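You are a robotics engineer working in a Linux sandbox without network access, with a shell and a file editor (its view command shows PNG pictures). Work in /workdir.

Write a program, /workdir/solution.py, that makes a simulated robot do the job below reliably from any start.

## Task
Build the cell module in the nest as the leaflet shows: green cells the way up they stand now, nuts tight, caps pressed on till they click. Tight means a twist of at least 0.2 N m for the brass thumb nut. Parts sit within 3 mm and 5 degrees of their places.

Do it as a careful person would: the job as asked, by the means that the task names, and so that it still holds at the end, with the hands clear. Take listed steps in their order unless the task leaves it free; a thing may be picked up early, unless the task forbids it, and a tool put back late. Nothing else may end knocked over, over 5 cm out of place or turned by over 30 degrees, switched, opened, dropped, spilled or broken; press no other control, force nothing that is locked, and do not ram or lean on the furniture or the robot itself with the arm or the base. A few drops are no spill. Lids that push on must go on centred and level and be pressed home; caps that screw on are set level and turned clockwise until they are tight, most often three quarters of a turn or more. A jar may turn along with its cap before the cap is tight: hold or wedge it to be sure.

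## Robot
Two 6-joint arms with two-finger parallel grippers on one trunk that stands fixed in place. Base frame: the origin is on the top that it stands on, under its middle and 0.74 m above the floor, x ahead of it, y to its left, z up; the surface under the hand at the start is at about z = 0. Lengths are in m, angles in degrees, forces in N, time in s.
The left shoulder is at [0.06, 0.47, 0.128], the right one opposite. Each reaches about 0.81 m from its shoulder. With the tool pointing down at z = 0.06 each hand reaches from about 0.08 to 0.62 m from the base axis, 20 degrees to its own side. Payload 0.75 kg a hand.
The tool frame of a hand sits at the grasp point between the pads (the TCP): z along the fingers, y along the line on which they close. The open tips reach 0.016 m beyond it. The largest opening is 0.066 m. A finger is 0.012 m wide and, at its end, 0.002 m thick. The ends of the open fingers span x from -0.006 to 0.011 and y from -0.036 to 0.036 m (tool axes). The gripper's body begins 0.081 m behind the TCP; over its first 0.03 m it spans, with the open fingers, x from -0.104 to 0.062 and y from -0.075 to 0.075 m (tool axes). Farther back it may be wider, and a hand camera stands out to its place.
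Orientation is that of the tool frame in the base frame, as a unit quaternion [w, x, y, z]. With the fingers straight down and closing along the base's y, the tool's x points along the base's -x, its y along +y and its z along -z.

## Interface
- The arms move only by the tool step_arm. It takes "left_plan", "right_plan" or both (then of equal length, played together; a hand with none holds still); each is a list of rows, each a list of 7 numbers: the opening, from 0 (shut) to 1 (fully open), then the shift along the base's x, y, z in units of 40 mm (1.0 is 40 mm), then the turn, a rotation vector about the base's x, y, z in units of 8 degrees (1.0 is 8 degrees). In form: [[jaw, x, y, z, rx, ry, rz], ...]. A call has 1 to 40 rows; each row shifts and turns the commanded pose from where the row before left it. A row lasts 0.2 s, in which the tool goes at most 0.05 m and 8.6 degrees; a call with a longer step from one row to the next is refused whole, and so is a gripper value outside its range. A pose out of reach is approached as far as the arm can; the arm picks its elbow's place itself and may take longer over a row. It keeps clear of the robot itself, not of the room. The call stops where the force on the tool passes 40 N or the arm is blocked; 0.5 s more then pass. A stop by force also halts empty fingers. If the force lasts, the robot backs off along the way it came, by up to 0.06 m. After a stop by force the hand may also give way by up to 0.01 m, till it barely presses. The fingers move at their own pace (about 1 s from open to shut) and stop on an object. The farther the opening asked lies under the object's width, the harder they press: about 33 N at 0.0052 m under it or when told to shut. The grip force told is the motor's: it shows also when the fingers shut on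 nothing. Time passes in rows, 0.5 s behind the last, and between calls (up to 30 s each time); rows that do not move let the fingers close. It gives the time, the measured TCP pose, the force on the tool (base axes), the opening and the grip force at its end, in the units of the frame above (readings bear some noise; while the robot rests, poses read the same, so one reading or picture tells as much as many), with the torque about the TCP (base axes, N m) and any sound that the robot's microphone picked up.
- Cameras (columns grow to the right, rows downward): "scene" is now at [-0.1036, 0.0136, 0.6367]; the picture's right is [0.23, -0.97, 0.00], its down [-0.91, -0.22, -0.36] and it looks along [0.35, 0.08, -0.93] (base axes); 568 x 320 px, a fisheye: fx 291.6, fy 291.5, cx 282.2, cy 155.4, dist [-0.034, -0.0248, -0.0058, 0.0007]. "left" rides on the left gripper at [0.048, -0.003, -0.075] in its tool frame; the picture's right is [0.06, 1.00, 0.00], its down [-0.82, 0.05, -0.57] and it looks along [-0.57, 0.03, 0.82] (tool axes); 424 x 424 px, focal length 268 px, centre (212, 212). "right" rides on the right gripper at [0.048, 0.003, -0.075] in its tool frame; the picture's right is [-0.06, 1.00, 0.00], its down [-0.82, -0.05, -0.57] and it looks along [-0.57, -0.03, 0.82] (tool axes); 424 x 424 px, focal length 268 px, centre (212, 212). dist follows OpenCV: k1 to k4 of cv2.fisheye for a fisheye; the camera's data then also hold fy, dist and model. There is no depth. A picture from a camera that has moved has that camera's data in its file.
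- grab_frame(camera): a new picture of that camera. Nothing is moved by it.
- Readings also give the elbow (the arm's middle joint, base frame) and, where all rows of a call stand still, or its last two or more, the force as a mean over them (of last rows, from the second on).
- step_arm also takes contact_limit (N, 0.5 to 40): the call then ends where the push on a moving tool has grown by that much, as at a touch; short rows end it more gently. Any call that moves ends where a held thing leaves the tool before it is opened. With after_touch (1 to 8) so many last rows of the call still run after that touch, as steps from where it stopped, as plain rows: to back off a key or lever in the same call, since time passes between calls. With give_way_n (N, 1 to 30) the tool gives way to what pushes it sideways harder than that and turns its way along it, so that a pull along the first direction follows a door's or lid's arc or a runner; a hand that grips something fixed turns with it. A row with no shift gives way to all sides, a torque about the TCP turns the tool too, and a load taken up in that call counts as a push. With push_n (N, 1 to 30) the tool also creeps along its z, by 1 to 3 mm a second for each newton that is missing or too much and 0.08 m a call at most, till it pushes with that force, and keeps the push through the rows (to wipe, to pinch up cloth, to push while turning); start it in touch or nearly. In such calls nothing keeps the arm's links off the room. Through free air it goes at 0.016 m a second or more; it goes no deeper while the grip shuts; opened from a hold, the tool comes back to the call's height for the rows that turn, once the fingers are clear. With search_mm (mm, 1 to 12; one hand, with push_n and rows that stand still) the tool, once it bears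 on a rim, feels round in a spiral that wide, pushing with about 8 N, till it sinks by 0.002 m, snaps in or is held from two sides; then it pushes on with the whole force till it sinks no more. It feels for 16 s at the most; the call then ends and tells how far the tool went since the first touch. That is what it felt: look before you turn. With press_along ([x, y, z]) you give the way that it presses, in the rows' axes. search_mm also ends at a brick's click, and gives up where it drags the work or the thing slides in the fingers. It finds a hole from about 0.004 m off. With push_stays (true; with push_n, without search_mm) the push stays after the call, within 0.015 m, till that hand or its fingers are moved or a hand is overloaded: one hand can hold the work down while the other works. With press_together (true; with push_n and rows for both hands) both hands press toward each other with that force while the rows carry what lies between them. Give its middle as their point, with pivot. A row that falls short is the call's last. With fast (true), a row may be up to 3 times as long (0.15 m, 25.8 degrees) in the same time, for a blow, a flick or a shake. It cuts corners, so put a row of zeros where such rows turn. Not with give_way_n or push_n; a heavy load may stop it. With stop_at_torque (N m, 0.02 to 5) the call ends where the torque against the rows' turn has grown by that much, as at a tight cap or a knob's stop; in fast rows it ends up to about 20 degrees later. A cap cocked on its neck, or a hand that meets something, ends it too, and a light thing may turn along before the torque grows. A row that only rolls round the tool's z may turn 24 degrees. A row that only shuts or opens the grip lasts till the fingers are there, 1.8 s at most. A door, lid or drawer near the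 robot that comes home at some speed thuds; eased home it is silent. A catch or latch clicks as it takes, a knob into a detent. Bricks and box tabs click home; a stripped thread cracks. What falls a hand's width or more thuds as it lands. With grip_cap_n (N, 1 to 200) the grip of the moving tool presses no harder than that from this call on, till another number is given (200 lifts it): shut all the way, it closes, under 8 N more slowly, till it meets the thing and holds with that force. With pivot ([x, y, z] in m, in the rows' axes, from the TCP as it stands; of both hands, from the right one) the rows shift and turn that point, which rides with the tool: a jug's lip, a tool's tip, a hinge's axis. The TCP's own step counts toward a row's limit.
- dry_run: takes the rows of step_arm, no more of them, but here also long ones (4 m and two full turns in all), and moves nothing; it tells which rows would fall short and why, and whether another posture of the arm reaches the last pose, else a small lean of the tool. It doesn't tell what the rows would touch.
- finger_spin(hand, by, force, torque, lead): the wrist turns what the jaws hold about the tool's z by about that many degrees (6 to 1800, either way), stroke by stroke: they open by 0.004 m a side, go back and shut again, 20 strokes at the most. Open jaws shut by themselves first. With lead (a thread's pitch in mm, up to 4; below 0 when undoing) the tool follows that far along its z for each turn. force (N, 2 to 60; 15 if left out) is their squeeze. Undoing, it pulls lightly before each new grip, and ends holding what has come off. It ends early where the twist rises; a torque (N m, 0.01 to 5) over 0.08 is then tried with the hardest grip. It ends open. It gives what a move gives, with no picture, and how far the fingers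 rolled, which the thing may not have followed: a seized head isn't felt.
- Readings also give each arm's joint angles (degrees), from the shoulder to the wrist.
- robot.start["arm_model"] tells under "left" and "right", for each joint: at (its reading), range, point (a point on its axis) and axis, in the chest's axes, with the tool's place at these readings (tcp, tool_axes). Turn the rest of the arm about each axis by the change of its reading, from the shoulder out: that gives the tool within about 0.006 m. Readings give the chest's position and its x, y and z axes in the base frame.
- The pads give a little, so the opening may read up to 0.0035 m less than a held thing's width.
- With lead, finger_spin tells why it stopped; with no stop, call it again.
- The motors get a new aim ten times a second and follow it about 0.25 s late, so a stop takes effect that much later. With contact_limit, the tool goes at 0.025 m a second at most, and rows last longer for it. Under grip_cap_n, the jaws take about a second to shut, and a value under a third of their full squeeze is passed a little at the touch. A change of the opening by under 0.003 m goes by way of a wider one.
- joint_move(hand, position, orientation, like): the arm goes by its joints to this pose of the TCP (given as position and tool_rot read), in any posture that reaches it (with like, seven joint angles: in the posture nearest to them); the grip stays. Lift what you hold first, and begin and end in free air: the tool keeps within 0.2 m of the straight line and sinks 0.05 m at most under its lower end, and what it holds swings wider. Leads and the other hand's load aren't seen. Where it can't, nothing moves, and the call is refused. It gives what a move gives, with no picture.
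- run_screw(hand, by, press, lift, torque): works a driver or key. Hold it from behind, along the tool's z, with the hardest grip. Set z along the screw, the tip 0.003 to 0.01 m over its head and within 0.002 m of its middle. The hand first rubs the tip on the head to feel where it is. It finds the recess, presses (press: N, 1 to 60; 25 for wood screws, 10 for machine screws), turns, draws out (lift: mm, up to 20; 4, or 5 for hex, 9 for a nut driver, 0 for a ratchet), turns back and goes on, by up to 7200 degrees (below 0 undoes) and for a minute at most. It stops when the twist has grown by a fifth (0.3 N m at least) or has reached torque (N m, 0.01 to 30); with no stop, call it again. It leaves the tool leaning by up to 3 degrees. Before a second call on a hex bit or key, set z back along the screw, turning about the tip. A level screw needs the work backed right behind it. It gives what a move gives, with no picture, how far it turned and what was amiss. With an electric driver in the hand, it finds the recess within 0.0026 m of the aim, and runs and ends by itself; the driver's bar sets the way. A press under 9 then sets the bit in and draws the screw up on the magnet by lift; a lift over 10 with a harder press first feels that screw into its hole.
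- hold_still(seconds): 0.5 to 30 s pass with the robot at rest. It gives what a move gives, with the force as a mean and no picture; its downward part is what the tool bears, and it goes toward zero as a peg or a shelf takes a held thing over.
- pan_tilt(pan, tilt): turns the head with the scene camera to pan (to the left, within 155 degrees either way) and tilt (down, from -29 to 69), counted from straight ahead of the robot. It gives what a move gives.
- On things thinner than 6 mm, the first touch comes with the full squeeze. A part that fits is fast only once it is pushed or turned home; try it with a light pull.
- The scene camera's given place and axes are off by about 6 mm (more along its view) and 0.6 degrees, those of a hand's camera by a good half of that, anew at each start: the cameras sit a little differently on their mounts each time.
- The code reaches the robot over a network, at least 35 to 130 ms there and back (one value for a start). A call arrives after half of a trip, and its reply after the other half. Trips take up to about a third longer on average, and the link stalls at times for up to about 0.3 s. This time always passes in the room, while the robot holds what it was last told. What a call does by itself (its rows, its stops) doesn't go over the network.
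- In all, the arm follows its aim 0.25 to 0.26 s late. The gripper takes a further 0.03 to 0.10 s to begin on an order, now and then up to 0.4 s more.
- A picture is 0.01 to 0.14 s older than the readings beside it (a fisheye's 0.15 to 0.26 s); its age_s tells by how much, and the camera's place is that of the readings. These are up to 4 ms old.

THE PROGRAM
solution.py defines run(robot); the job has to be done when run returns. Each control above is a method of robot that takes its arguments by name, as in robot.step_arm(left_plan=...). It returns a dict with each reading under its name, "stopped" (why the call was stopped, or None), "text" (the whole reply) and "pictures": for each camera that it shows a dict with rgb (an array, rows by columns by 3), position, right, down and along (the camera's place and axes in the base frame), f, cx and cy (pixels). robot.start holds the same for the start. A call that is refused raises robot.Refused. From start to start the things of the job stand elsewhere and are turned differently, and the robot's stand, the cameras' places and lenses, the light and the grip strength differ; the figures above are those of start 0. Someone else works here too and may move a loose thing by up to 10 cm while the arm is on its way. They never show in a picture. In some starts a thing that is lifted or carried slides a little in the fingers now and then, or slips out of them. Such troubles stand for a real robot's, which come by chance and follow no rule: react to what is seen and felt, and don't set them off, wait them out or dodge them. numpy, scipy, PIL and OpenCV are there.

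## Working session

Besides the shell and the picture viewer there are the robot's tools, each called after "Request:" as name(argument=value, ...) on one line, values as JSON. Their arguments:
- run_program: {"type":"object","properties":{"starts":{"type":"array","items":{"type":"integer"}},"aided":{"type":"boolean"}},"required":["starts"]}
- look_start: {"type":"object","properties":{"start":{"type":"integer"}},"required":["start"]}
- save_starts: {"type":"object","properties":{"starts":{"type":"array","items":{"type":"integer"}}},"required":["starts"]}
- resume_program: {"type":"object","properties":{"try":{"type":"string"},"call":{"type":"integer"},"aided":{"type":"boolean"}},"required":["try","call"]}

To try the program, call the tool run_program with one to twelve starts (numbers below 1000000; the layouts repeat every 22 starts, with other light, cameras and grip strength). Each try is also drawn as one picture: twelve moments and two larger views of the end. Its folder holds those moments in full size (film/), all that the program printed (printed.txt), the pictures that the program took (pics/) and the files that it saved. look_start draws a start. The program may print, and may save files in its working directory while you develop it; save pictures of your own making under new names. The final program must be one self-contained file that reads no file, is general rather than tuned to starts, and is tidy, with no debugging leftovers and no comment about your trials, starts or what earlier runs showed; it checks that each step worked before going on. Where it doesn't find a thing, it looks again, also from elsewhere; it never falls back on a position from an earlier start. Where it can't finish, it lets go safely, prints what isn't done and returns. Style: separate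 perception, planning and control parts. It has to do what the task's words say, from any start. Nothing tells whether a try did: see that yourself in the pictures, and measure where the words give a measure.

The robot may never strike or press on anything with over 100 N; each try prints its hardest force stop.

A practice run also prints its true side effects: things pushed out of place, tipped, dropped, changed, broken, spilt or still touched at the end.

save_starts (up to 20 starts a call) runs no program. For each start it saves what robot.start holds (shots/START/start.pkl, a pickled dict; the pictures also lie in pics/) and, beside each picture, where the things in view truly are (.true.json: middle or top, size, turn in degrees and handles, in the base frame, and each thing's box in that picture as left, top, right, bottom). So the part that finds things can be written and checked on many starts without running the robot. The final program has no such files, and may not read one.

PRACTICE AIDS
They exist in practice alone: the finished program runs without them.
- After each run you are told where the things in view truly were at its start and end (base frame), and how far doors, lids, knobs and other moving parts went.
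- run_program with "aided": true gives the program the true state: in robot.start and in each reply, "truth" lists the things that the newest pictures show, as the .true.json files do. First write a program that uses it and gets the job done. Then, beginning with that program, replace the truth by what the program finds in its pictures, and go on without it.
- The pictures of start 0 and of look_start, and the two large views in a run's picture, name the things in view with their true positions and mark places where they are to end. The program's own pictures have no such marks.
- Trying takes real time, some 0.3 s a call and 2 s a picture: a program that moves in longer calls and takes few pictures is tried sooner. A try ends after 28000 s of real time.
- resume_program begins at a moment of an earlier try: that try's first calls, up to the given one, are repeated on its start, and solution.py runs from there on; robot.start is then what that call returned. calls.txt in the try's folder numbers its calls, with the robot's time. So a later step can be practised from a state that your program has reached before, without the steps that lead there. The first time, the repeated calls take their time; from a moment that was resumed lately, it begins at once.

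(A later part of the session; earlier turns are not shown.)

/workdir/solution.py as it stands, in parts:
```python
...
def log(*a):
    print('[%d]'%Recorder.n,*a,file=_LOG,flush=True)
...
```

```bash
cd /workdir; for d in runs/025*; do echo $d $(ls $d/pics | wc -l) $(stat -c %y $d/rec.pkl | cut -c12-19) $(stat -c %y $d/solution.py | cut -c12-19) $(tail -n1 $d/log.txt 2>/dev/null | cut -c1-120); done; free -m; ps aux --sort=-%mem | head -5; ls -la runs/025_start2 runs/025_start2/.link; cat runs/025_start2/printed.txt
```

```text
runs/025_start10 312 00:51:22 00:31:32 [545] PLAN cell left cost 0.78 final [421.4 194.6 0. ] [ 0. 0. -29.9] lean 15 15 grip [-0.2 0. 69.3] [ 0. 165.
runs/025_start15 304 00:51:24 00:31:08 [481] EVERYWHERE ['plate']
runs/025_start16 264 00:51:23 00:31:30 [509] sight 0.69 moved [-0.01 -0.06 0.1 -0.03 0.14 0.01] slack [-0.05 -0.66 0.77] off [ 0.96 -0.67 15.48 -0.13 -0
runs/025_start18 276 00:51:21 00:31:28 [519] shut 8.5 [ 0.2 -0.4 4.2]
runs/025_start19 260 00:51:17 00:31:10 [497] CHECKPOINT 17 nut t=0 cpu 181
runs/025_start2 272 00:51:20 00:31:08 [532] shut 25.4 [-2.7 6.8 0.1]
runs/025_start26 276 00:51:22 00:31:09 [542] sight 0.85 moved [-0.21 0.35 0.49 -0.4 -0.09 0.23] slack [0.59 0.1 1.51] off [ 1.75 1.08 59.94 0.26 -0.23
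runs/025_start35 262 00:51:24 00:31:30 [504] rolled 1.6 to 155.2 twist 0.44 25.4 [ 0.7 -2.9 0.2]
runs/025_start7 270 00:51:22 00:31:53 [501] rolled 315.7 to 158.1 twist 0.07 25.2 [ 3.7 -7.6 9.6]
               total        used        free      shared  buff/cache   available
Mem:            3987         367        3301          13         556        3619
Swap:              0           0           0
USER       PID %CPU %MEM    VSZ   RSS TTY      STAT START   TIME COMMAND
root         1  0.2  0.2  63144 12248 ?        S<Ll Dec21   1:10 /process_api --firecracker-init --addr 0.0.0.0:2024 --max-ws-buffer-size 32768 --block-local-connections --log-vsock-port 5002 --control-vsock-port 5001 --listen-vsock-port 2024 --tcp-readiness-only --auth-required
agent    23146  0.0  0.1   7112  4208 ?        R    00:51   0:00 ps aux --sort=-%mem
agent      439  0.0  0.0   5952  3440 ?        Ss   Dec21   0:01 bash /dev/fd/3
runs/025_start2:
total 8796
drwxr-xr-x  4 agent agent    4096 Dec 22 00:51 .
drwxr-xr-x 75 agent agent    4096 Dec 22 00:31 ..
drwxr-xr-x  2 agent agent   36864 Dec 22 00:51 .link
-rw-r--r--  1 agent agent    6357 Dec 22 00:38 cp103.pkl
-rw-r--r--  1 agent agent    6368 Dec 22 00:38 cp124.pkl
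-rw-r--r--  1 agent agent    6380 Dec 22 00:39 cp144.pkl
-rw-r--r--  1 agent agent    6382 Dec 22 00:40 cp164.pkl
-rw-r--r--  1 agent agent    6384 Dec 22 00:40 cp185.pkl
-rw-r--r--  1 agent agent    6386 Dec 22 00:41 cp203.pkl
-rw-r--r--  1 agent agent    6388 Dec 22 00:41 cp223.pkl
-rw-r--r--  1 agent agent    6390 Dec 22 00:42 cp241.pkl
-rw-r--r--  1 agent agent    6393 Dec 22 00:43 cp271.pkl
-rw-r--r--  1 agent agent    6395 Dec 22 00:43 cp291.pkl
-rw-r--r--  1 agent agent    6397 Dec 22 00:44 cp310.pkl
-rw-r--r--  1 agent agent    6399 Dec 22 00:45 cp341.pkl
-rw-r--r--  1 agent agent    6399 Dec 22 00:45 cp357.pkl
-rw-r--r--  1 agent agent    6401 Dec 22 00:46 cp376.pkl
-rw-r--r--  1 agent agent    6401 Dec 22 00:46 cp392.pkl
-rw-r--r--  1 agent agent    6393 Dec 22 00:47 cp410.pkl
-rw-r--r--  1 agent agent    6405 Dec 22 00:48 cp441.pkl
-rw-r--r--  1 agent agent    6407 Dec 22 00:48 cp463.pkl
-rw-r--r--  1 agent agent    6407 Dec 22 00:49 cp491.pkl
-rw-r--r--  1 agent agent    6354 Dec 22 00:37 cp85.pkl
-rw-r--r--  1 agent agent   25655 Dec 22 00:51 log.txt
-rw-r--r--  1 agent agent   71382 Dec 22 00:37 o0087_confirm.jpg
-rw-r--r--  1 agent agent   68427 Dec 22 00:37 o0095_sight.jpg
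-rw-r--r--  1 agent agent   72292 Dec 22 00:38 o0097_sight.jpg
-rw-r--r--  1 agent agent   76410 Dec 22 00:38 o0100_sight.jpg
-rw-r--r--  1 agent agent   75868 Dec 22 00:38 o0103_over.jpg
-rw-r--r--  1 agent agent   65133 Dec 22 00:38 o0106_confirm.jpg
-rw-r--r--  1 agent agent   70832 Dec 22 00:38 o0108_confirm.jpg
-rw-r--r--  1 agent agent   72464 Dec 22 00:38 o0116_sight.jpg
-rw-r--r--  1 agent agent   71835 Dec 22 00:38 o0118_sight.jpg
-rw-r--r--  1 agent agent   71860 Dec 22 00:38 o0121_sight.jpg
-rw-r--r--  1 agent agent   67579 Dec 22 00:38 o0124_over.jpg
-rw-r--r--  1 agent agent   67849 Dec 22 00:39 o0127_confirm.jpg
-rw-r--r--  1 agent agent   75290 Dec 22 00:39 o0135_sight.jpg
-rw-r--r--  1 agent agent   74618 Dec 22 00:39 o0137_sight.jpg
-rw-r--r--  1 agent agent   74420 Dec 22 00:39 o0141_sight.jpg
-rw-r--r--  1 agent agent   72042 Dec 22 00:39 o0144_over.jpg
-rw-r--r--  1 agent agent   77149 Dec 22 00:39 o0147_confirm.jpg
-rw-r--r--  1 agent agent   76155 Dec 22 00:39 o0155_sight.jpg
-rw-r--r--  1 agent agent   76301 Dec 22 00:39 o0157_sight.jpg
-rw-r--r--  1 agent agent   73502 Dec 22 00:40 o0161_sight.jpg
-rw-r--r--  1 agent agent   69401 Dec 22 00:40 o0164_over.jpg
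-rw-r--r--  1 agent agent   77057 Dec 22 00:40 o0167_confirm.jpg
-rw-r--r--  1 agent agent   71194 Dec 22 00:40 o0175_sight.jpg
-rw-r--r--  1 agent agent   70123 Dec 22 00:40 o0177_sight.jpg
-rw-r--r--  1 agent agent   69065 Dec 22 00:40 o0182_sight.jpg
-rw-r--r--  1 agent agent   65553 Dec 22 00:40 o0185_over.jpg
-rw-r--r--  1 agent agent   71224 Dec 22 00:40 o0187_confirm.jpg
-rw-r--r--  1 agent agent   71030 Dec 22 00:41 o0195_sight.jpg
-rw-r--r--  1 agent agent   72238 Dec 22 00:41 o0197_sight.jpg
-rw-r--r--  1 agent agent   70141 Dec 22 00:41 o0200_sight.jpg
-rw-r--r--  1 agent agent   66812 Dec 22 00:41 o0203_over.jpg
-rw-r--r--  1 agent agent   76188 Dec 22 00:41 o0206_confirm.jpg
-rw-r--r--  1 agent agent   68388 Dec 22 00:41 o0214_sight.jpg
-rw-r--r--  1 agent agent   68183 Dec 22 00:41 o0216_sight.jpg
-rw-r--r--  1 agent agent   68507 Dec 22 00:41 o0220_sight.jpg
-rw-r--r--  1 agent agent   62858 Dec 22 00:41 o0223_over.jpg
-rw-r--r--  1 agent agent   69177 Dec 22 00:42 o0225_confirm.jpg
-rw-r--r--  1 agent agent   87945 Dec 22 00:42 o0233_sight.jpg
-rw-r--r--  1 agent agent   86901 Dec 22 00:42 o0235_sight.jpg
-rw-r--r--  1 agent agent   80119 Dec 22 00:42 o0238_sight.jpg
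-rw-r--r--  1 agent agent   71553 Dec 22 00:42 o0241_over.jpg
-rw-r--r--  1 agent agent   70975 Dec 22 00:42 o0243_confirm.jpg
-rw-r--r--  1 agent agent   79497 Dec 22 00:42 o0251_sight.jpg
-rw-r--r--  1 agent agent   78519 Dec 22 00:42 o0253_sight.jpg
-rw-r--r--  1 agent agent   78705 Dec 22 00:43 o0260_sight.jpg
-rw-r--r--  1 agent agent   78854 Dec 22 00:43 o0264_sight.jpg
-rw-r--r--  1 agent agent   77911 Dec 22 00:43 o0268_sight.jpg
-rw-r--r--  1 agent agent   72799 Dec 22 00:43 o0271_over.jpg
-rw-r--r--  1 agent agent   64410 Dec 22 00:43 o0273_confirm.jpg
-rw-r--r--  1 agent agent   79214 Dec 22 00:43 o0281_sight.jpg
-rw-r--r--  1 agent agent   80596 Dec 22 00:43 o0283_sight.jpg
-rw-r--r--  1 agent agent   80542 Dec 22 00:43 o0288_sight.jpg
-rw-r--r--  1 agent agent   70930 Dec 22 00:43 o0291_over.jpg
-rw-r--r--  1 agent agent   58145 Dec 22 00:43 o0293_confirm.jpg
-rw-r--r--  1 agent agent   77743 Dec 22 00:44 o0301_sight.jpg
-rw-r--r--  1 agent agent   80775 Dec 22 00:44 o0303_sight.jpg
-rw-r--r--  1 agent agent   82264 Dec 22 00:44 o0307_sight.jpg
-rw-r--r--  1 agent agent   69370 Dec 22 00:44 o0310_over.jpg
-rw-r--r--  1 agent agent   79092 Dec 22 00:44 o0312_confirm.jpg
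-rw-r--r--  1 agent agent   76756 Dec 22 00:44 o0320_sight.jpg
-rw-r--r--  1 agent agent   72867 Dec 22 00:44 o0322_sight.jpg
-rw-r--r--  1 agent agent   73770 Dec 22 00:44 o0329_sight.jpg
-rw-r--r--  1 agent agent   73894 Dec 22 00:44 o0333_sight.jpg
-rw-r--r--  1 agent agent   73714 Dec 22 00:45 o0338_sight.jpg
-rw-r--r--  1 agent agent   65215 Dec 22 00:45 o0341_over.jpg
-rw-r--r--  1 agent agent   62834 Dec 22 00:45 o0343_confirm.jpg
-rw-r--r--  1 agent agent   48234 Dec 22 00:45 o0351_sight.jpg
-rw-r--r--  1 agent agent   57919 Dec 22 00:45 o0357_confirm.jpg
-rw-r--r--  1 agent agent   61988 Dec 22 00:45 o0360_confirm.jpg
-rw-r--r--  1 agent agent   75324 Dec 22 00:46 o0368_sight.jpg
-rw-r--r--  1 agent agent   77531 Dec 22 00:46 o0370_sight.jpg
-rw-r--r--  1 agent agent   77939 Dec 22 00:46 o0373_sight.jpg
-rw-r--r--  1 agent agent   70020 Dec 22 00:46 o0376_over.jpg
-rw-r--r--  1 agent agent   64956 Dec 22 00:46 o0378_confirm.jpg
-rw-r--r--  1 agent agent   45129 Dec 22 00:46 o0386_sight.jpg
-rw-r--r--  1 agent agent   56501 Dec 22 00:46 o0392_confirm.jpg
-rw-r--r--  1 agent agent   69383 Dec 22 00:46 o0394_confirm.jpg
-rw-r--r--  1 agent agent   72565 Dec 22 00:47 o0402_sight.jpg
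-rw-r--r--  1 agent agent   70103 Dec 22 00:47 o0404_sight.jpg
-rw-r--r--  1 agent agent   80857 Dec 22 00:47 o0407_sight.jpg
-rw-r--r--  1 agent agent   68345 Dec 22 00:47 o0410_over.jpg
-rw-r--r--  1 agent agent   74054 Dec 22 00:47 o0412_confirm.jpg
-rw-r--r--  1 agent agent   68454 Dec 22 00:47 o0420_sight.jpg
-rw-r--r--  1 agent agent   68387 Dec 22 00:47 o0422_sight.jpg
-rw-r--r--  1 agent agent   66790 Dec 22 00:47 o0427_sight.jpg
-rw-r--r--  1 agent agent   68032 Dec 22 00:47 o0431_sight.jpg
-rw-r--r--  1 agent agent   66484 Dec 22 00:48 o0437_sight.jpg
-rw-r--r--  1 agent agent   61590 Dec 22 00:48 o0441_over.jpg
-rw-r--r--  1 agent agent   57878 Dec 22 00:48 o0443_confirm.jpg
-rw-r--r--  1 agent agent   61538 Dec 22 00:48 o0451_sight.jpg
-rw-r--r--  1 agent agent   60850 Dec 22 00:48 o0453_sight.jpg
-rw-r--r--  1 agent agent   60038 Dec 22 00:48 o0460_sight.jpg
-rw-r--r--  1 agent agent   56623 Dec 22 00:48 o0463_over.jpg
-rw-r--r--  1 agent agent   54829 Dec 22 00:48 o0465_confirm.jpg
-rw-r--r--  1 agent agent   64265 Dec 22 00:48 o0473_sight.jpg
-rw-r--r--  1 agent agent   66161 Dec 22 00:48 o0475_sight.jpg
-rw-r--r--  1 agent agent   66005 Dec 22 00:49 o0479_sight.jpg
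-rw-r--r--  1 agent agent   67149 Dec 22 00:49 o0483_sight.jpg
-rw-r--r--  1 agent agent   65549 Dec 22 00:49 o0487_sight.jpg
-rw-r--r--  1 agent agent   59573 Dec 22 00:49 o0491_over.jpg
-rw-r--r--  1 agent agent   59021 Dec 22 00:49 o0495_over.jpg
-rw-r--r--  1 agent agent   59703 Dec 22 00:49 o0503_over.jpg
-rw-r--r--  1 agent agent   58863 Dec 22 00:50 o0509_over.jpg
-rw-r--r--  1 agent agent   60111 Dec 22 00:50 o0515_over.jpg
-rw-r--r--  1 agent agent   60613 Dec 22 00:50 o0523_over.jpg
-rw-r--r--  1 agent agent   59185 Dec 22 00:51 o0528_over.jpg
drwxr-xr-x  2 agent agent   12288 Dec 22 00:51 pics
-rw-r--r--  1 agent agent       0 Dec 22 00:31 printed.txt
-rw-r--r--  1 agent agent 1000085 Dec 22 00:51 rec.pkl
-rw-r--r--  1 agent agent  124313 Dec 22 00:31 solution.py

runs/025_start2/.link:
total 4328
drwxr-xr-x 2 agent agent 36864 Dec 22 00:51 .
drwxr-xr-x 4 agent agent  4096 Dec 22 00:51 ..
-rw-r--r-- 1 agent agent  3148 Jan  1  1970 answer0
-rw-r--r-- 1 agent agent  1611 Jan  1  1970 answer1
-rw-r--r-- 1 agent agent  1879 Jan  1  1970 answer10
-rw-r--r-- 1 agent agent    88 Jan  1  1970 answer100
-rw-r--r-- 1 agent agent  1883 Jan  1  1970 answer101
-rw-r--r-- 1 agent agent  1737 Jan  1  1970 answer102
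-rw-r--r-- 1 agent agent    88 Jan  1  1970 answer103
-rw-r--r-- 1 agent agent  1735 Jan  1  1970 answer104
-rw-r--r-- 1 agent agent  1737 Jan  1  1970 answer105
-rw-r--r-- 1 agent agent    86 Jan  1  1970 answer106
-rw-r--r-- 1 agent agent  1733 Jan  1  1970 answer107
-rw-r--r-- 1 agent agent    86 Jan  1  1970 answer108
-rw-r--r-- 1 agent agent  1729 Jan  1  1970 answer109
-rw-r--r-- 1 agent agent    86 Jan  1  1970 answer11
-rw-r--r-- 1 agent agent  1733 Jan  1  1970 answer110
-rw-r--r-- 1 agent agent  1731 Jan  1  1970 answer111
-rw-r--r-- 1 agent agent  1733 Jan  1  1970 answer112
-rw-r--r-- 1 agent agent  1891 Jan  1  1970 answer113
-rw-r--r-- 1 agent agent  1739 Jan  1  1970 answer114
-rw-r--r-- 1 agent agent  1741 Jan  1  1970 answer115
-rw-r--r-- 1 agent agent    86 Jan  1  1970 answer116
-rw-r--r-- 1 agent agent  1727 Jan  1  1970 answer117
-rw-r--r-- 1 agent agent    86 Jan  1  1970 answer118
-rw-r--r-- 1 agent agent  1731 Jan  1  1970 answer119
-rw-r--r-- 1 agent agent  1591 Jan  1  1970 answer12
-rw-r--r-- 1 agent agent  1725 Jan  1  1970 answer120
-rw-r--r-- 1 agent agent    86 Jan  1  1970 answer121
-rw-r--r-- 1 agent agent  1889 Jan  1  1970 answer122
-rw-r--r-- 1 agent agent  1731 Jan  1  1970 answer123
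-rw-r--r-- 1 agent agent    86 Jan  1  1970 answer124
-rw-r--r-- 1 agent agent  1729 Jan  1  1970 answer125
-rw-r--r-- 1 agent agent  1737 Jan  1  1970 answer126
-rw-r--r-- 1 agent agent    88 Jan  1  1970 answer127
-rw-r--r-- 1 agent agent  1727 Jan  1  1970 answer128
-rw-r--r-- 1 agent agent  1729 Jan  1  1970 answer129
-rw-r--r-- 1 agent agent  1877 Jan  1  1970 answer13
-rw-r--r-- 1 agent agent  1731 Jan  1  1970 answer130
-rw-r--r-- 1 agent agent  1735 Jan  1  1970 answer131
-rw-r--r-- 1 agent agent  1891 Jan  1  1970 answer132
-rw-r--r-- 1 agent agent  1729 Jan  1  1970 answer133
-rw-r--r-- 1 agent agent  1739 Jan  1  1970 answer134
-rw-r--r-- 1 agent agent    88 Jan  1  1970 answer135
-rw-r--r-- 1 agent agent  1723 Jan  1  1970 answer136
-rw-r--r-- 1 agent agent    88 Jan  1  1970 answer137
-rw-r--r-- 1 agent agent  1723 Jan  1  1970 answer138
-rw-r--r-- 1 agent agent  1733 Jan  1  1970 answer139
-rw-r--r-- 1 agent agent    86 Jan  1  1970 answer14
-rw-r--r-- 1 agent agent  1731 Jan  1  1970 answer140
-rw-r--r-- 1 agent agent    88 Jan  1  1970 answer141
-rw-r--r-- 1 agent agent  1889 Jan  1  1970 answer142
-rw-r--r-- 1 agent agent  1725 Jan  1  1970 answer143
-rw-r--r-- 1 agent agent    88 Jan  1  1970 answer144
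-rw-r--r-- 1 agent agent  1731 Jan  1  1970 answer145
-rw-r--r-- 1 agent agent  1731 Jan  1  1970 answer146
-rw-r--r-- 1 agent agent    86 Jan  1  1970 answer147
-rw-r--r-- 1 agent agent  1725 Jan  1  1970 answer148
-rw-r--r-- 1 agent agent  1729 Jan  1  1970 answer149
-rw-r--r-- 1 agent agent  1585 Jan  1  1970 answer15
-rw-r--r-- 1 agent agent  1723 Jan  1  1970 answer150
-rw-r--r-- 1 agent agent  1729 Jan  1  1970 answer151
-rw-r--r-- 1 agent agent  1883 Jan  1  1970 answer152
-rw-r--r-- 1 agent agent  1731 Jan  1  1970 answer153
-rw-r--r-- 1 agent agent  1735 Jan  1  1970 answer154
-rw-r--r-- 1 agent agent    86 Jan  1  1970 answer155
-rw-r--r-- 1 agent agent  1727 Jan  1  1970 answer156
-rw-r--r-- 1 agent agent    86 Jan  1  1970 answer157
-rw-r--r-- 1 agent agent  1731 Jan  1  1970 answer158
-rw-r--r-- 1 agent agent  1727 Jan  1  1970 answer159
-rw-r--r-- 1 agent agent  1883 Jan  1  1970 answer16
-rw-r--r-- 1 agent agent  1723 Jan  1  1970 answer160
-rw-r--r-- 1 agent agent    86 Jan  1  1970 answer161
-rw-r--r-- 1 agent agent  1877 Jan  1  1970 answer162
-rw-r--r-- 1 agent agent  1731 Jan  1  1970 answer163
-rw-r--r-- 1 agent agent    86 Jan  1  1970 answer164
-rw-r--r-- 1 agent agent  1741 Jan  1  1970 answer165
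-rw-r--r-- 1 agent agent  1743 Jan  1  1970 answer166
-rw-r--r-- 1 agent agent    88 Jan  1  1970 answer167
-rw-r--r-- 1 agent agent  1745 Jan  1  1970 answer168
-rw-r--r-- 1 agent agent  1733 Jan  1  1970 answer169
-rw-r--r-- 1 agent agent    86 Jan  1  1970 answer17
-rw-r--r-- 1 agent agent  1737 Jan  1  1970 answer170
-rw-r--r-- 1 agent agent  1733 Jan  1  1970 answer171
-rw-r--r-- 1 agent agent  1887 Jan  1  1970 answer172
-rw-r--r-- 1 agent agent  1725 Jan  1  1970 answer173
-rw-r--r-- 1 agent agent  1729 Jan  1  1970 answer174
-rw-r--r-- 1 agent agent    88 Jan  1  1970 answer175
-rw-r--r-- 1 agent agent  1731 Jan  1  1970 answer176
-rw-r--r-- 1 agent agent    88 Jan  1  1970 answer177
< truncated lines 248-938 >
...r-- 1 agent agent    65 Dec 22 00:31 call32
-rw-r--r-- 1 agent agent    65 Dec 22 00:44 call320
-rw-r--r-- 1 agent agent   475 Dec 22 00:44 call321
-rw-r--r-- 1 agent agent    65 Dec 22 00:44 call322
-rw-r--r-- 1 agent agent   346 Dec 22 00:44 call323
-rw-r--r-- 1 agent agent   340 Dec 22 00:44 call324
-rw-r--r-- 1 agent agent   927 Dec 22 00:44 call325
-rw-r--r-- 1 agent agent   792 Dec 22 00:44 call326
-rw-r--r-- 1 agent agent   642 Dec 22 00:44 call327
-rw-r--r-- 1 agent agent   503 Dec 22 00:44 call328
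-rw-r--r-- 1 agent agent    65 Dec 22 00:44 call329
-rw-r--r-- 1 agent agent   359 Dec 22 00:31 call33
-rw-r--r-- 1 agent agent   342 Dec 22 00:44 call330
-rw-r--r-- 1 agent agent   369 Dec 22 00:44 call331
-rw-r--r-- 1 agent agent   339 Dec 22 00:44 call332
-rw-r--r-- 1 agent agent    65 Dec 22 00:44 call333
-rw-r--r-- 1 agent agent   342 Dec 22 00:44 call334
-rw-r--r-- 1 agent agent   339 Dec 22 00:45 call335
-rw-r--r-- 1 agent agent   339 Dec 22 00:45 call336
-rw-r--r-- 1 agent agent   946 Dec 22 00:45 call337
-rw-r--r-- 1 agent agent    65 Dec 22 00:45 call338
-rw-r--r-- 1 agent agent   112 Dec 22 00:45 call339
-rw-r--r-- 1 agent agent    97 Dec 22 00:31 call34
-rw-r--r-- 1 agent agent   686 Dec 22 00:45 call340
-rw-r--r-- 1 agent agent    65 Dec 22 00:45 call341
-rw-r--r-- 1 agent agent  5115 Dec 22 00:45 call342
-rw-r--r-- 1 agent agent    65 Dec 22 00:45 call343
-rw-r--r-- 1 agent agent   366 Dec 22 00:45 call344
-rw-r--r-- 1 agent agent   369 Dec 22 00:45 call345
-rw-r--r-- 1 agent agent   533 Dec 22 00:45 call346
-rw-r--r-- 1 agent agent   372 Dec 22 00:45 call347
-rw-r--r-- 1 agent agent    97 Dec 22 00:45 call348
-rw-r--r-- 1 agent agent   626 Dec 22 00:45 call349
-rw-r--r-- 1 agent agent    65 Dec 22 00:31 call35
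-rw-r--r-- 1 agent agent  3442 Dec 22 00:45 call350
-rw-r--r-- 1 agent agent    65 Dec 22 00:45 call351
-rw-r--r-- 1 agent agent   477 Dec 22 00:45 call352
-rw-r--r-- 1 agent agent   344 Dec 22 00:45 call353
-rw-r--r-- 1 agent agent   365 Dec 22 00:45 call354
-rw-r--r-- 1 agent agent   112 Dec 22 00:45 call355
-rw-r--r-- 1 agent agent   681 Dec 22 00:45 call356
-rw-r--r-- 1 agent agent    65 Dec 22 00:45 call357
-rw-r--r-- 1 agent agent  3164 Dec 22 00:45 call358
-rw-r--r-- 1 agent agent  3355 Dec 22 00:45 call359
-rw-r--r-- 1 agent agent   373 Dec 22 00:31 call36
-rw-r--r-- 1 agent agent    66 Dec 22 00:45 call360
-rw-r--r-- 1 agent agent   374 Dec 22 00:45 call361
-rw-r--r-- 1 agent agent   369 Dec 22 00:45 call362
-rw-r--r-- 1 agent agent   373 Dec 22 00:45 call363
-rw-r--r-- 1 agent agent   381 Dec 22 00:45 call364
-rw-r--r-- 1 agent agent    98 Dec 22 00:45 call365
-rw-r--r-- 1 agent agent   613 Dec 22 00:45 call366
-rw-r--r-- 1 agent agent  1151 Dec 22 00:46 call367
-rw-r--r-- 1 agent agent    66 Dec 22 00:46 call368
-rw-r--r-- 1 agent agent   476 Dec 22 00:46 call369
-rw-r--r-- 1 agent agent    97 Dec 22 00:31 call37
-rw-r--r-- 1 agent agent    66 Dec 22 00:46 call370
-rw-r--r-- 1 agent agent   342 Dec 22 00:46 call371
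-rw-r--r-- 1 agent agent  1095 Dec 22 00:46 call372
-rw-r--r-- 1 agent agent    66 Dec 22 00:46 call373
-rw-r--r-- 1 agent agent   113 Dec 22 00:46 call374
-rw-r--r-- 1 agent agent   680 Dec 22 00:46 call375
-rw-r--r-- 1 agent agent    66 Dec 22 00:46 call376
-rw-r--r-- 1 agent agent  2171 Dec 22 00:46 call377
-rw-r--r-- 1 agent agent    66 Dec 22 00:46 call378
-rw-r--r-- 1 agent agent   373 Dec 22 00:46 call379
-rw-r--r-- 1 agent agent    65 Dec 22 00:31 call38
-rw-r--r-- 1 agent agent   369 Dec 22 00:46 call380
-rw-r--r-- 1 agent agent   533 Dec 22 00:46 call381
-rw-r--r-- 1 agent agent   375 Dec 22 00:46 call382
-rw-r--r-- 1 agent agent    98 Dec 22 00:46 call383
-rw-r--r-- 1 agent agent   617 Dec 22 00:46 call384
-rw-r--r-- 1 agent agent  3373 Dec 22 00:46 call385
-rw-r--r-- 1 agent agent    66 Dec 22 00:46 call386
-rw-r--r-- 1 agent agent   483 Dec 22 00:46 call387
-rw-r--r-- 1 agent agent   342 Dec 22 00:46 call388
-rw-r--r-- 1 agent agent   512 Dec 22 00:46 call389
-rw-r--r-- 1 agent agent   327 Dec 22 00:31 call39
-rw-r--r-- 1 agent agent   114 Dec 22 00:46 call390
-rw-r--r-- 1 agent agent   680 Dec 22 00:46 call391
-rw-r--r-- 1 agent agent    66 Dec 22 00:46 call392
-rw-r--r-- 1 agent agent  2527 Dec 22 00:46 call393
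-rw-r--r-- 1 agent agent    66 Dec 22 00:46 call394
-rw-r--r-- 1 agent agent   345 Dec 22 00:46 call395
-rw-r--r-- 1 agent agent   339 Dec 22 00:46 call396
-rw-r--r-- 1 agent agent   490 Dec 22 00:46 call397
-rw-r--r-- 1 agent agent   346 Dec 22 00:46 call398
-rw-r--r-- 1 agent agent    98 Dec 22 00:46 call399
-rw-r--r-- 1 agent agent    63 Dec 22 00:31 call4
-rw-r--r-- 1 agent agent    97 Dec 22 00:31 call40
-rw-r--r-- 1 agent agent   617 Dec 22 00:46 call400
-rw-r--r-- 1 agent agent  1819 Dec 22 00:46 call401
-rw-r--r-- 1 agent agent    66 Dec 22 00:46 call402
-rw-r--r-- 1 agent agent   484 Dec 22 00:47 call403
-rw-r--r-- 1 agent agent    66 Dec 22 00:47 call404
-rw-r--r-- 1 agent agent   339 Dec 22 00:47 call405
-rw-r--r-- 1 agent agent  1792 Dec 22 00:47 call406
-rw-r--r-- 1 agent agent    66 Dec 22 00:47 call407
-rw-r--r-- 1 agent agent    98 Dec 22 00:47 call408
-rw-r--r-- 1 agent agent   627 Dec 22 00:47 call409
-rw-r--r-- 1 agent agent    65 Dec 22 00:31 call41
-rw-r--r-- 1 agent agent    66 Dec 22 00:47 call410
-rw-r--r-- 1 agent agent  1562 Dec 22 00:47 call411
-rw-r--r-- 1 agent agent    66 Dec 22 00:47 call412
-rw-r--r-- 1 agent agent   372 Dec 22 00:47 call413
-rw-r--r-- 1 agent agent   372 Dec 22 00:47 call414
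-rw-r--r-- 1 agent agent   373 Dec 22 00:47 call415
-rw-r--r-- 1 agent agent   379 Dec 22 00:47 call416
-rw-r--r-- 1 agent agent    98 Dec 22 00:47 call417
-rw-r--r-- 1 agent agent   612 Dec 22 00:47 call418
-rw-r--r-- 1 agent agent  1417 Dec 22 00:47 call419
-rw-r--r-- 1 agent agent   341 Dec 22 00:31 call42
-rw-r--r-- 1 agent agent    66 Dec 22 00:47 call420
-rw-r--r-- 1 agent agent   476 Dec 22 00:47 call421
-rw-r--r-- 1 agent agent    66 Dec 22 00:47 call422
-rw-r--r-- 1 agent agent   342 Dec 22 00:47 call423
-rw-r--r-- 1 agent agent  1522 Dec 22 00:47 call424
-rw-r--r-- 1 agent agent   798 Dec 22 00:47 call425
-rw-r--r-- 1 agent agent   500 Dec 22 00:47 call426
-rw-r--r-- 1 agent agent    66 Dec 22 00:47 call427
-rw-r--r-- 1 agent agent   342 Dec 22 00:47 call428
-rw-r--r-- 1 agent agent   377 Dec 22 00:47 call429
-rw-r--r-- 1 agent agent    97 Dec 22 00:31 call43
-rw-r--r-- 1 agent agent   336 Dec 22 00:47 call430
-rw-r--r-- 1 agent agent    66 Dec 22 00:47 call431
-rw-r--r-- 1 agent agent   341 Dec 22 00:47 call432
-rw-r--r-- 1 agent agent   340 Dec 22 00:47 call433
-rw-r--r-- 1 agent agent   344 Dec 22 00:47 call434
-rw-r--r-- 1 agent agent  1082 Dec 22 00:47 call435
-rw-r--r-- 1 agent agent   360 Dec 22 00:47 call436
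-rw-r--r-- 1 agent agent    66 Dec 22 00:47 call437
-rw-r--r-- 1 agent agent   114 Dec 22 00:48 call438
-rw-r--r-- 1 agent agent   694 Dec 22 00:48 call439
-rw-r--r-- 1 agent agent    65 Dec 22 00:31 call44
-rw-r--r-- 1 agent agent   378 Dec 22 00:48 call440
-rw-r--r-- 1 agent agent    66 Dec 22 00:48 call441
-rw-r--r-- 1 agent agent  1719 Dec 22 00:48 call442
-rw-r--r-- 1 agent agent    66 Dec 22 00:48 call443
-rw-r--r-- 1 agent agent   369 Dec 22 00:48 call444
-rw-r--r-- 1 agent agent   373 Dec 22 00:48 call445
-rw-r--r-- 1 agent agent   369 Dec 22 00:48 call446
-rw-r--r-- 1 agent agent   376 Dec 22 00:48 call447
-rw-r--r-- 1 agent agent    98 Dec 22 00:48 call448
-rw-r--r-- 1 agent agent   615 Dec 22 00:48 call449
-rw-r--r-- 1 agent agent   259 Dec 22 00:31 call45
-rw-r--r-- 1 agent agent  4498 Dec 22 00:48 call450
-rw-r--r-- 1 agent agent    66 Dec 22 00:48 call451
-rw-r--r-- 1 agent agent   476 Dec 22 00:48 call452
-rw-r--r-- 1 agent agent    66 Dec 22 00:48 call453
-rw-r--r-- 1 agent agent   341 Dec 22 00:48 call454
-rw-r--r-- 1 agent agent   347 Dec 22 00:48 call455
-rw-r--r-- 1 agent agent   350 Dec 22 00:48 call456
-rw-r--r-- 1 agent agent  1235 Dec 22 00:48 call457
-rw-r--r-- 1 agent agent   369 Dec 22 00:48 call458
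-rw-r--r-- 1 agent agent   368 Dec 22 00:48 call459
-rw-r--r-- 1 agent agent   364 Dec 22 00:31 call46
-rw-r--r-- 1 agent agent    66 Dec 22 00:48 call460
-rw-r--r-- 1 agent agent   114 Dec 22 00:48 call461
-rw-r--r-- 1 agent agent   681 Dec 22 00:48 call462
-rw-r--r-- 1 agent agent    66 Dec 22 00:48 call463
-rw-r--r-- 1 agent agent  4153 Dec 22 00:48 call464
-rw-r--r-- 1 agent agent    66 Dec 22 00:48 call465
-rw-r--r-- 1 agent agent   363 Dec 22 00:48 call466
-rw-r--r-- 1 agent agent   365 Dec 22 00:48 call467
-rw-r--r-- 1 agent agent   367 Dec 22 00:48 call468
-rw-r--r-- 1 agent agent   378 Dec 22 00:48 call469
-rw-r--r-- 1 agent agent    98 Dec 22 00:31 call47
-rw-r--r-- 1 agent agent    98 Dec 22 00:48 call470
-rw-r--r-- 1 agent agent   620 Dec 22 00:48 call471
-rw-r--r-- 1 agent agent  1133 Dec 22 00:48 call472
-rw-r--r-- 1 agent agent    66 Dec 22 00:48 call473
-rw-r--r-- 1 agent agent   475 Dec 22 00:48 call474
-rw-r--r-- 1 agent agent    66 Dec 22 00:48 call475
-rw-r--r-- 1 agent agent   348 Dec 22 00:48 call476
-rw-r--r-- 1 agent agent   801 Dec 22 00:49 call477
-rw-r--r-- 1 agent agent   651 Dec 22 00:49 call478
-rw-r--r-- 1 agent agent    66 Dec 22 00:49 call479
-rw-r--r-- 1 agent agent    66 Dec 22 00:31 call48
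-rw-r--r-- 1 agent agent   341 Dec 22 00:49 call480
-rw-r--r-- 1 agent agent   373 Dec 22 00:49 call481
-rw-r--r-- 1 agent agent   337 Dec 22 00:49 call482
-rw-r--r-- 1 agent agent    66 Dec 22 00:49 call483
-rw-r--r-- 1 agent agent   344 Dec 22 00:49 call484
-rw-r--r-- 1 agent agent   802 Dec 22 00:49 call485
-rw-r--r-- 1 agent agent   511 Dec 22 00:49 call486
-rw-r--r-- 1 agent agent    66 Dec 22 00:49 call487
-rw-r--r-- 1 agent agent   113 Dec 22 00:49 call488
-rw-r--r-- 1 agent agent   691 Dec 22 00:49 call489
-rw-r--r-- 1 agent agent   363 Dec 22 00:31 call49
-rw-r--r-- 1 agent agent   374 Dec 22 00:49 call490
-rw-r--r-- 1 agent agent    66 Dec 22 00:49 call491
-rw-r--r-- 1 agent agent  3591 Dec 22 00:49 call492
-rw-r--r-- 1 agent agent  3103 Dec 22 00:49 call493
-rw-r--r-- 1 agent agent   851 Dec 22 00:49 call494
-rw-r--r-- 1 agent agent    65 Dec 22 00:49 call495
-rw-r--r-- 1 agent agent   672 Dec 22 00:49 call496
-rw-r--r-- 1 agent agent   375 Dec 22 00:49 call497
-rw-r--r-- 1 agent agent   375 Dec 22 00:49 call498
-rw-r--r-- 1 agent agent    97 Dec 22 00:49 call499
-rw-r--r-- 1 agent agent    66 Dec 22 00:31 call5
-rw-r--r-- 1 agent agent    98 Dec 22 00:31 call50
-rw-r--r-- 1 agent agent  3851 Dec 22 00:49 call500
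-rw-r--r-- 1 agent agent   112 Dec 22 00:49 call501
-rw-r--r-- 1 agent agent  1594 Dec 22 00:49 call502
-rw-r--r-- 1 agent agent    65 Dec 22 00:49 call503
-rw-r--r-- 1 agent agent   370 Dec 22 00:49 call504
-rw-r--r-- 1 agent agent    97 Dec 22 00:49 call505
-rw-r--r-- 1 agent agent  3790 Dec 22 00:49 call506
-rw-r--r-- 1 agent agent   112 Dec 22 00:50 call507
-rw-r--r-- 1 agent agent  1652 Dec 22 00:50 call508
-rw-r--r-- 1 agent agent    65 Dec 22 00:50 call509
-rw-r--r-- 1 agent agent    66 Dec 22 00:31 call51
-rw-r--r-- 1 agent agent   372 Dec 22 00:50 call510
-rw-r--r-- 1 agent agent    97 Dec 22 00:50 call511
-rw-r--r-- 1 agent agent  3699 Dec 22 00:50 call512
-rw-r--r-- 1 agent agent   112 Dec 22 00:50 call513
-rw-r--r-- 1 agent agent  1539 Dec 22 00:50 call514
-rw-r--r-- 1 agent agent    65 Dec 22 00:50 call515
-rw-r--r-- 1 agent agent   368 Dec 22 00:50 call516
-rw-r--r-- 1 agent agent   372 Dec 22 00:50 call517
-rw-r--r-- 1 agent agent   373 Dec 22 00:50 call518
-rw-r--r-- 1 agent agent    97 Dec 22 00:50 call519
-rw-r--r-- 1 agent agent   328 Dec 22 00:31 call52
-rw-r--r-- 1 agent agent  3697 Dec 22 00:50 call520
-rw-r--r-- 1 agent agent   112 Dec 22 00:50 call521
-rw-r--r-- 1 agent agent  1594 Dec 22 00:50 call522
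-rw-r--r-- 1 agent agent    65 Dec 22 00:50 call523
-rw-r--r-- 1 agent agent    97 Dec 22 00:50 call524
-rw-r--r-- 1 agent agent  3698 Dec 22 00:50 call525
-rw-r--r-- 1 agent agent   112 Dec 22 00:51 call526
-rw-r--r-- 1 agent agent  1567 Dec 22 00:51 call527
-rw-r--r-- 1 agent agent    65 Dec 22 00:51 call528
-rw-r--r-- 1 agent agent   365 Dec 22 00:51 call529
-rw-r--r-- 1 agent agent    98 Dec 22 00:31 call53
-rw-r--r-- 1 agent agent   375 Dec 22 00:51 call530
-rw-r--r-- 1 agent agent   366 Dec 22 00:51 call531
-rw-r--r-- 1 agent agent    97 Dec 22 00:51 call532
-rw-r--r-- 1 agent agent  3762 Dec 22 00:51 call533
-rw-r--r-- 1 agent agent    66 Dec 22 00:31 call54
-rw-r--r-- 1 agent agent   360 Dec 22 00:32 call55
-rw-r--r-- 1 agent agent    98 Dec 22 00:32 call56
-rw-r--r-- 1 agent agent    66 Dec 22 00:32 call57
-rw-r--r-- 1 agent agent   344 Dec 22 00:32 call58
-rw-r--r-- 1 agent agent    98 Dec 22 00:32 call59
-rw-r--r-- 1 agent agent   362 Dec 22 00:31 call6
-rw-r--r-- 1 agent agent    66 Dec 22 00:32 call60
-rw-r--r-- 1 agent agent   365 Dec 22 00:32 call61
-rw-r--r-- 1 agent agent    98 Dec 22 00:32 call62
-rw-r--r-- 1 agent agent    66 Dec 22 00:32 call63
-rw-r--r-- 1 agent agent   336 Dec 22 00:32 call64
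-rw-r--r-- 1 agent agent    98 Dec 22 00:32 call65
-rw-r--r-- 1 agent agent    66 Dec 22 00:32 call66
-rw-r--r-- 1 agent agent   358 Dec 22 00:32 call67
-rw-r--r-- 1 agent agent    98 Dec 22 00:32 call68
-rw-r--r-- 1 agent agent    66 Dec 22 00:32 call69
-rw-r--r-- 1 agent agent    97 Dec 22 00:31 call7
-rw-r--r-- 1 agent agent   357 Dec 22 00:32 call70
-rw-r--r-- 1 agent agent    98 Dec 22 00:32 call71
-rw-r--r-- 1 agent agent    66 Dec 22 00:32 call72
-rw-r--r-- 1 agent agent   361 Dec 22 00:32 call73
-rw-r--r-- 1 agent agent    98 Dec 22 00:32 call74
-rw-r--r-- 1 agent agent    66 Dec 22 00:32 call75
-rw-r--r-- 1 agent agent   373 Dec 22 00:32 call76
-rw-r--r-- 1 agent agent    98 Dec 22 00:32 call77
-rw-r--r-- 1 agent agent    66 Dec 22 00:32 call78
-rw-r--r-- 1 agent agent   329 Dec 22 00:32 call79
-rw-r--r-- 1 agent agent    65 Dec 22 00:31 call8
-rw-r--r-- 1 agent agent    98 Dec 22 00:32 call80
-rw-r--r-- 1 agent agent    66 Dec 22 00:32 call81
-rw-r--r-- 1 agent agent   341 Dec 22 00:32 call82
-rw-r--r-- 1 agent agent    98 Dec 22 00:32 call83
-rw-r--r-- 1 agent agent    66 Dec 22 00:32 call84
-rw-r--r-- 1 agent agent   258 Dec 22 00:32 call85
-rw-r--r-- 1 agent agent  2519 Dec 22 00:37 call86
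-rw-r--r-- 1 agent agent    66 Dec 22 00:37 call87
-rw-r--r-- 1 agent agent   345 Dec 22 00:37 call88
-rw-r--r-- 1 agent agent   338 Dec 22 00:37 call89
-rw-r--r-- 1 agent agent   359 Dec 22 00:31 call9
-rw-r--r-- 1 agent agent   335 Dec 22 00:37 call90
-rw-r--r-- 1 agent agent   340 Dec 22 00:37 call91
-rw-r--r-- 1 agent agent    98 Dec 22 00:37 call92
-rw-r--r-- 1 agent agent   613 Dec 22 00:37 call93
-rw-r--r-- 1 agent agent  2379 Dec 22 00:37 call94
-rw-r--r-- 1 agent agent    66 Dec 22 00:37 call95
-rw-r--r-- 1 agent agent   483 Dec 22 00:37 call96
-rw-r--r-- 1 agent agent    66 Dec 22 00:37 call97
-rw-r--r-- 1 agent agent   339 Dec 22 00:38 call98
-rw-r--r-- 1 agent agent  1090 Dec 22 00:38 call99
-rw-r--r-- 1 agent agent     6 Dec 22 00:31 pid
-rw-r--r-- 1 agent agent     0 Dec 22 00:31 up
```

```bash
cd /workdir && for d in runs/02[0-4]_*; do [ -f $d/film.png ] && echo $d $(stat -c %y $d/solution.py | cut -c12-19) $(stat -c %y $d/cp85.pkl 2>/dev/null| cut -c12-19) $(stat -c %y $d/rec.pkl | cut -c12-19) $(stat -c %y $d/film.png | cut -c12-19); done; cat > dev/dg.sh <<'E'
#!/bin/bash
for d in "$@"; do echo "== $d $(grep CHECKPOINT $d/log.txt | tail -1)"; grep -E "SETBACK|found|REFUSED|EVERY|NONE|Trace|crack|thud" $d/log.txt | sed 's/  */ /g; s/\[ /[/g' | cut -c1-${W:-100}; done
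E
bash dev/dg.sh runs/025*
```

```text
runs/020_start8 20:50:23 20:58:52 00:00:00
runs/021_start8 21:04:05 21:12:36 00:00:00
runs/022_start26 21:54:20 21:57:28 22:10:47 00:00:00
runs/022_start35 21:54:17 21:57:20 22:07:10 00:00:00
runs/022_start36 21:54:18 21:57:25 22:29:04 00:00:00
runs/022_start44 21:54:20 21:57:24 22:21:16 00:00:00
runs/023_start0 23:38:09 00:00:00
runs/024_start11 23:54:20 00:07:11 00:25:00 00:00:00
== runs/025_start10 [532] CHECKPOINT 8 cell t=834 cpu 220
[85] EVERYWHERE ['cell']
[136] found cell 0.44 [335.5 317.1 8.6] [-90.5 53.2 89.9] tilt 90
[184] SETBACK the carrier does not go into its seat
[212] SETBACK the carrier does not sit in its seat
[222] found carrier 0.68 [277.6 -101.2 11.3] [0.4 -0.8 90.9] tilt 1
[256] SETBACK the cell does not sit in its seat
[266] found cell 0.87 [288.3 -51. 17.8] [0.8 -0.7 61.8] tilt 1
[313] SETBACK the cell does not go into its seat
[366] SETBACK the cell does not go into its seat
[532] SETBACK the cell slipped out of the fingers
[543] found cell 0.64 [504.6 207.3 -0.4] [-0.6 -0.2 -0. ] tilt 1
== runs/025_start15 [412] CHECKPOINT 13 plate t=0 cpu 206
[85] found nut 0.81 [213. -168. 4.] [41.8 4.1 -174.3] tilt 27
[85] found copper bar 0.81 [417.3 -51.3 12.2] [-19.5 41. -124.3] tilt 37
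[167] SETBACK the cell slipped out of the fingers
[179] found cell 0.79 [206.1 -56.8 0.1] [-0.2 0.4 0. ] tilt 0
[366] SETBACK the plate slipped out of the fingers
[377] found red cap 0.60 [422.2 -153. 1.2] [-4.1 -10.2 -0.1] tilt 11
[385] found plate 0.49 [386.2 -129.7 5.3] [-0.8 -4.6 90.8] tilt 4
[385] PLAN NONE red cap ['[422.2 -153. 1.2] [-4.1 -10.2 -0.1]']
[387] SETBACK the copper bar is not where it was
[396] found copper bar 0.46 [426.9 -50.1 11.9] [26.2 13.5 45.7] tilt 29
[396] PLAN NONE red cap ['[422.2 -153. 1.2] [-4.1 -10.2 -0.1]']
[396] PLAN NONE red cap ['[422.2 -153. 1.2] [-4.1 -10.2 -0.1]']
[396] PLAN NONE red cap ['[422.2 -153. 1.2] [-4.1 -10.2 -0.1]']
[412] PLAN NONE red cap ['[422.2 -153. 1.2] [-4.1 -10.2 -0.1]']
[412] PLAN NONE red cap ['[422.2 -153. 1.2] [-4.1 -10.2 -0.1]']
[412] PLAN NONE red cap ['[422.2 -153. 1.2] [-4.1 -10.2 -0.1]']
[412] SETBACK there is no way to grip the plate
[429] EVERYWHERE ['plate']
[481] EVERYWHERE ['plate']
== runs/025_start16 [492] CHECKPOINT 17 nut t=0 cpu 181
== runs/025_start18 [512] CHECKPOINT 15 aluminium bar t=0 cpu 218
[85] found cell 0.50 [189.9 499.1 23.1] [-15.7 102.5 12.9] tilt 103
[85] found cell 0.53 [345.1 193. 9.9] [-68.6 70.9 67.4] tilt 91
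[94] SETBACK the carrier slipped out of the fingers
[105] found carrier 0.89 [239.9 -171.1 -0. ] [0.1 0.2 78. ] tilt 0
[422] SETBACK the cell slipped out of the fingers
[433] found cell 0.72 [188.5 504.6 11.3] [-9.9 92.3 10. ] tilt 93
== runs/025_start19 [497] CHECKPOINT 17 nut t=0 cpu 181
[85] found nut 0.63 [85.5 -18.1 16.4] [0.6 -177.9 21.9] tilt 166
[85] PLAN NONE nut ['[85.8 -19. 17.7] [0.4 -177.1 19.9]']
[487] PLAN NONE nut ['[85.8 -19. 17.7] [0.4 -177.1 19.9]']
[487] SETBACK there is no way to grip the nut
[497] found nut 0.71 [85.3 -20.5 0.5] [3. -0.6 0. ] tilt 3
[497] PLAN NONE nut ['[85.3 -20.5 0.5] [3. -0.6 0. ]']
[497] SETBACK there is no way to grip the nut
== runs/025_start2 [491] CHECKPOINT 16 nut t=0 cpu 184
[85] found cell 0.73 [276.6 391.7 9.2] [58.5 75.7 -58.3] tilt 90
== runs/025_start26 [531] CHECKPOINT 14 copper bar t=0 cpu 211
[85] found cell 0.79 [380.2 142.7 15.6] [68.4 71.1 -67.1] tilt 91
[85] found cell 0.60 [409.1 289.3 9.7] [0.7 91.3 -0.7] tilt 91
[85] found black cap 0.74 [478.2 49. 8. ] [123.5 7. -124.5] tilt 90
[359] SETBACK the cell is not where it was
[369] found cell 0.77 [87.7 19.8 9.5] [-90.9 52.5 90.5] tilt 90
== runs/025_start35 [454] CHECKPOINT 16 nut t=0 cpu 186
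== runs/025_start7 [493] CHECKPOINT 16 nut t=0 cpu 212
[85] found cell 0.63 [389.2 165.5 13.2] [63.6 70.7 -65.7] tilt 88
[85] found copper bar 0.50 [446.3 39.5 7.2] [-34.9 33.1 -82.2] tilt 44
[388] SETBACK the fingers missed the copper bar
[398] found copper bar 0.75 [446.7 39.2 7.9] [-38.9 36.6 -80.6] tilt 49
[409] SETBACK the fingers missed the copper bar
[418] found copper bar 0.75 [447.1 41.9 8.2] [-36. 34.7 -81.6] tilt 46
[420] SETBACK the copper bar is not where it was
[429] found copper bar 0.76 [508.1 -8. 0.2] [-1.7 2.6 -90.6] tilt 3stat: cannot statx 'runs/023_start0/rec.pkl': No such file or directory
```

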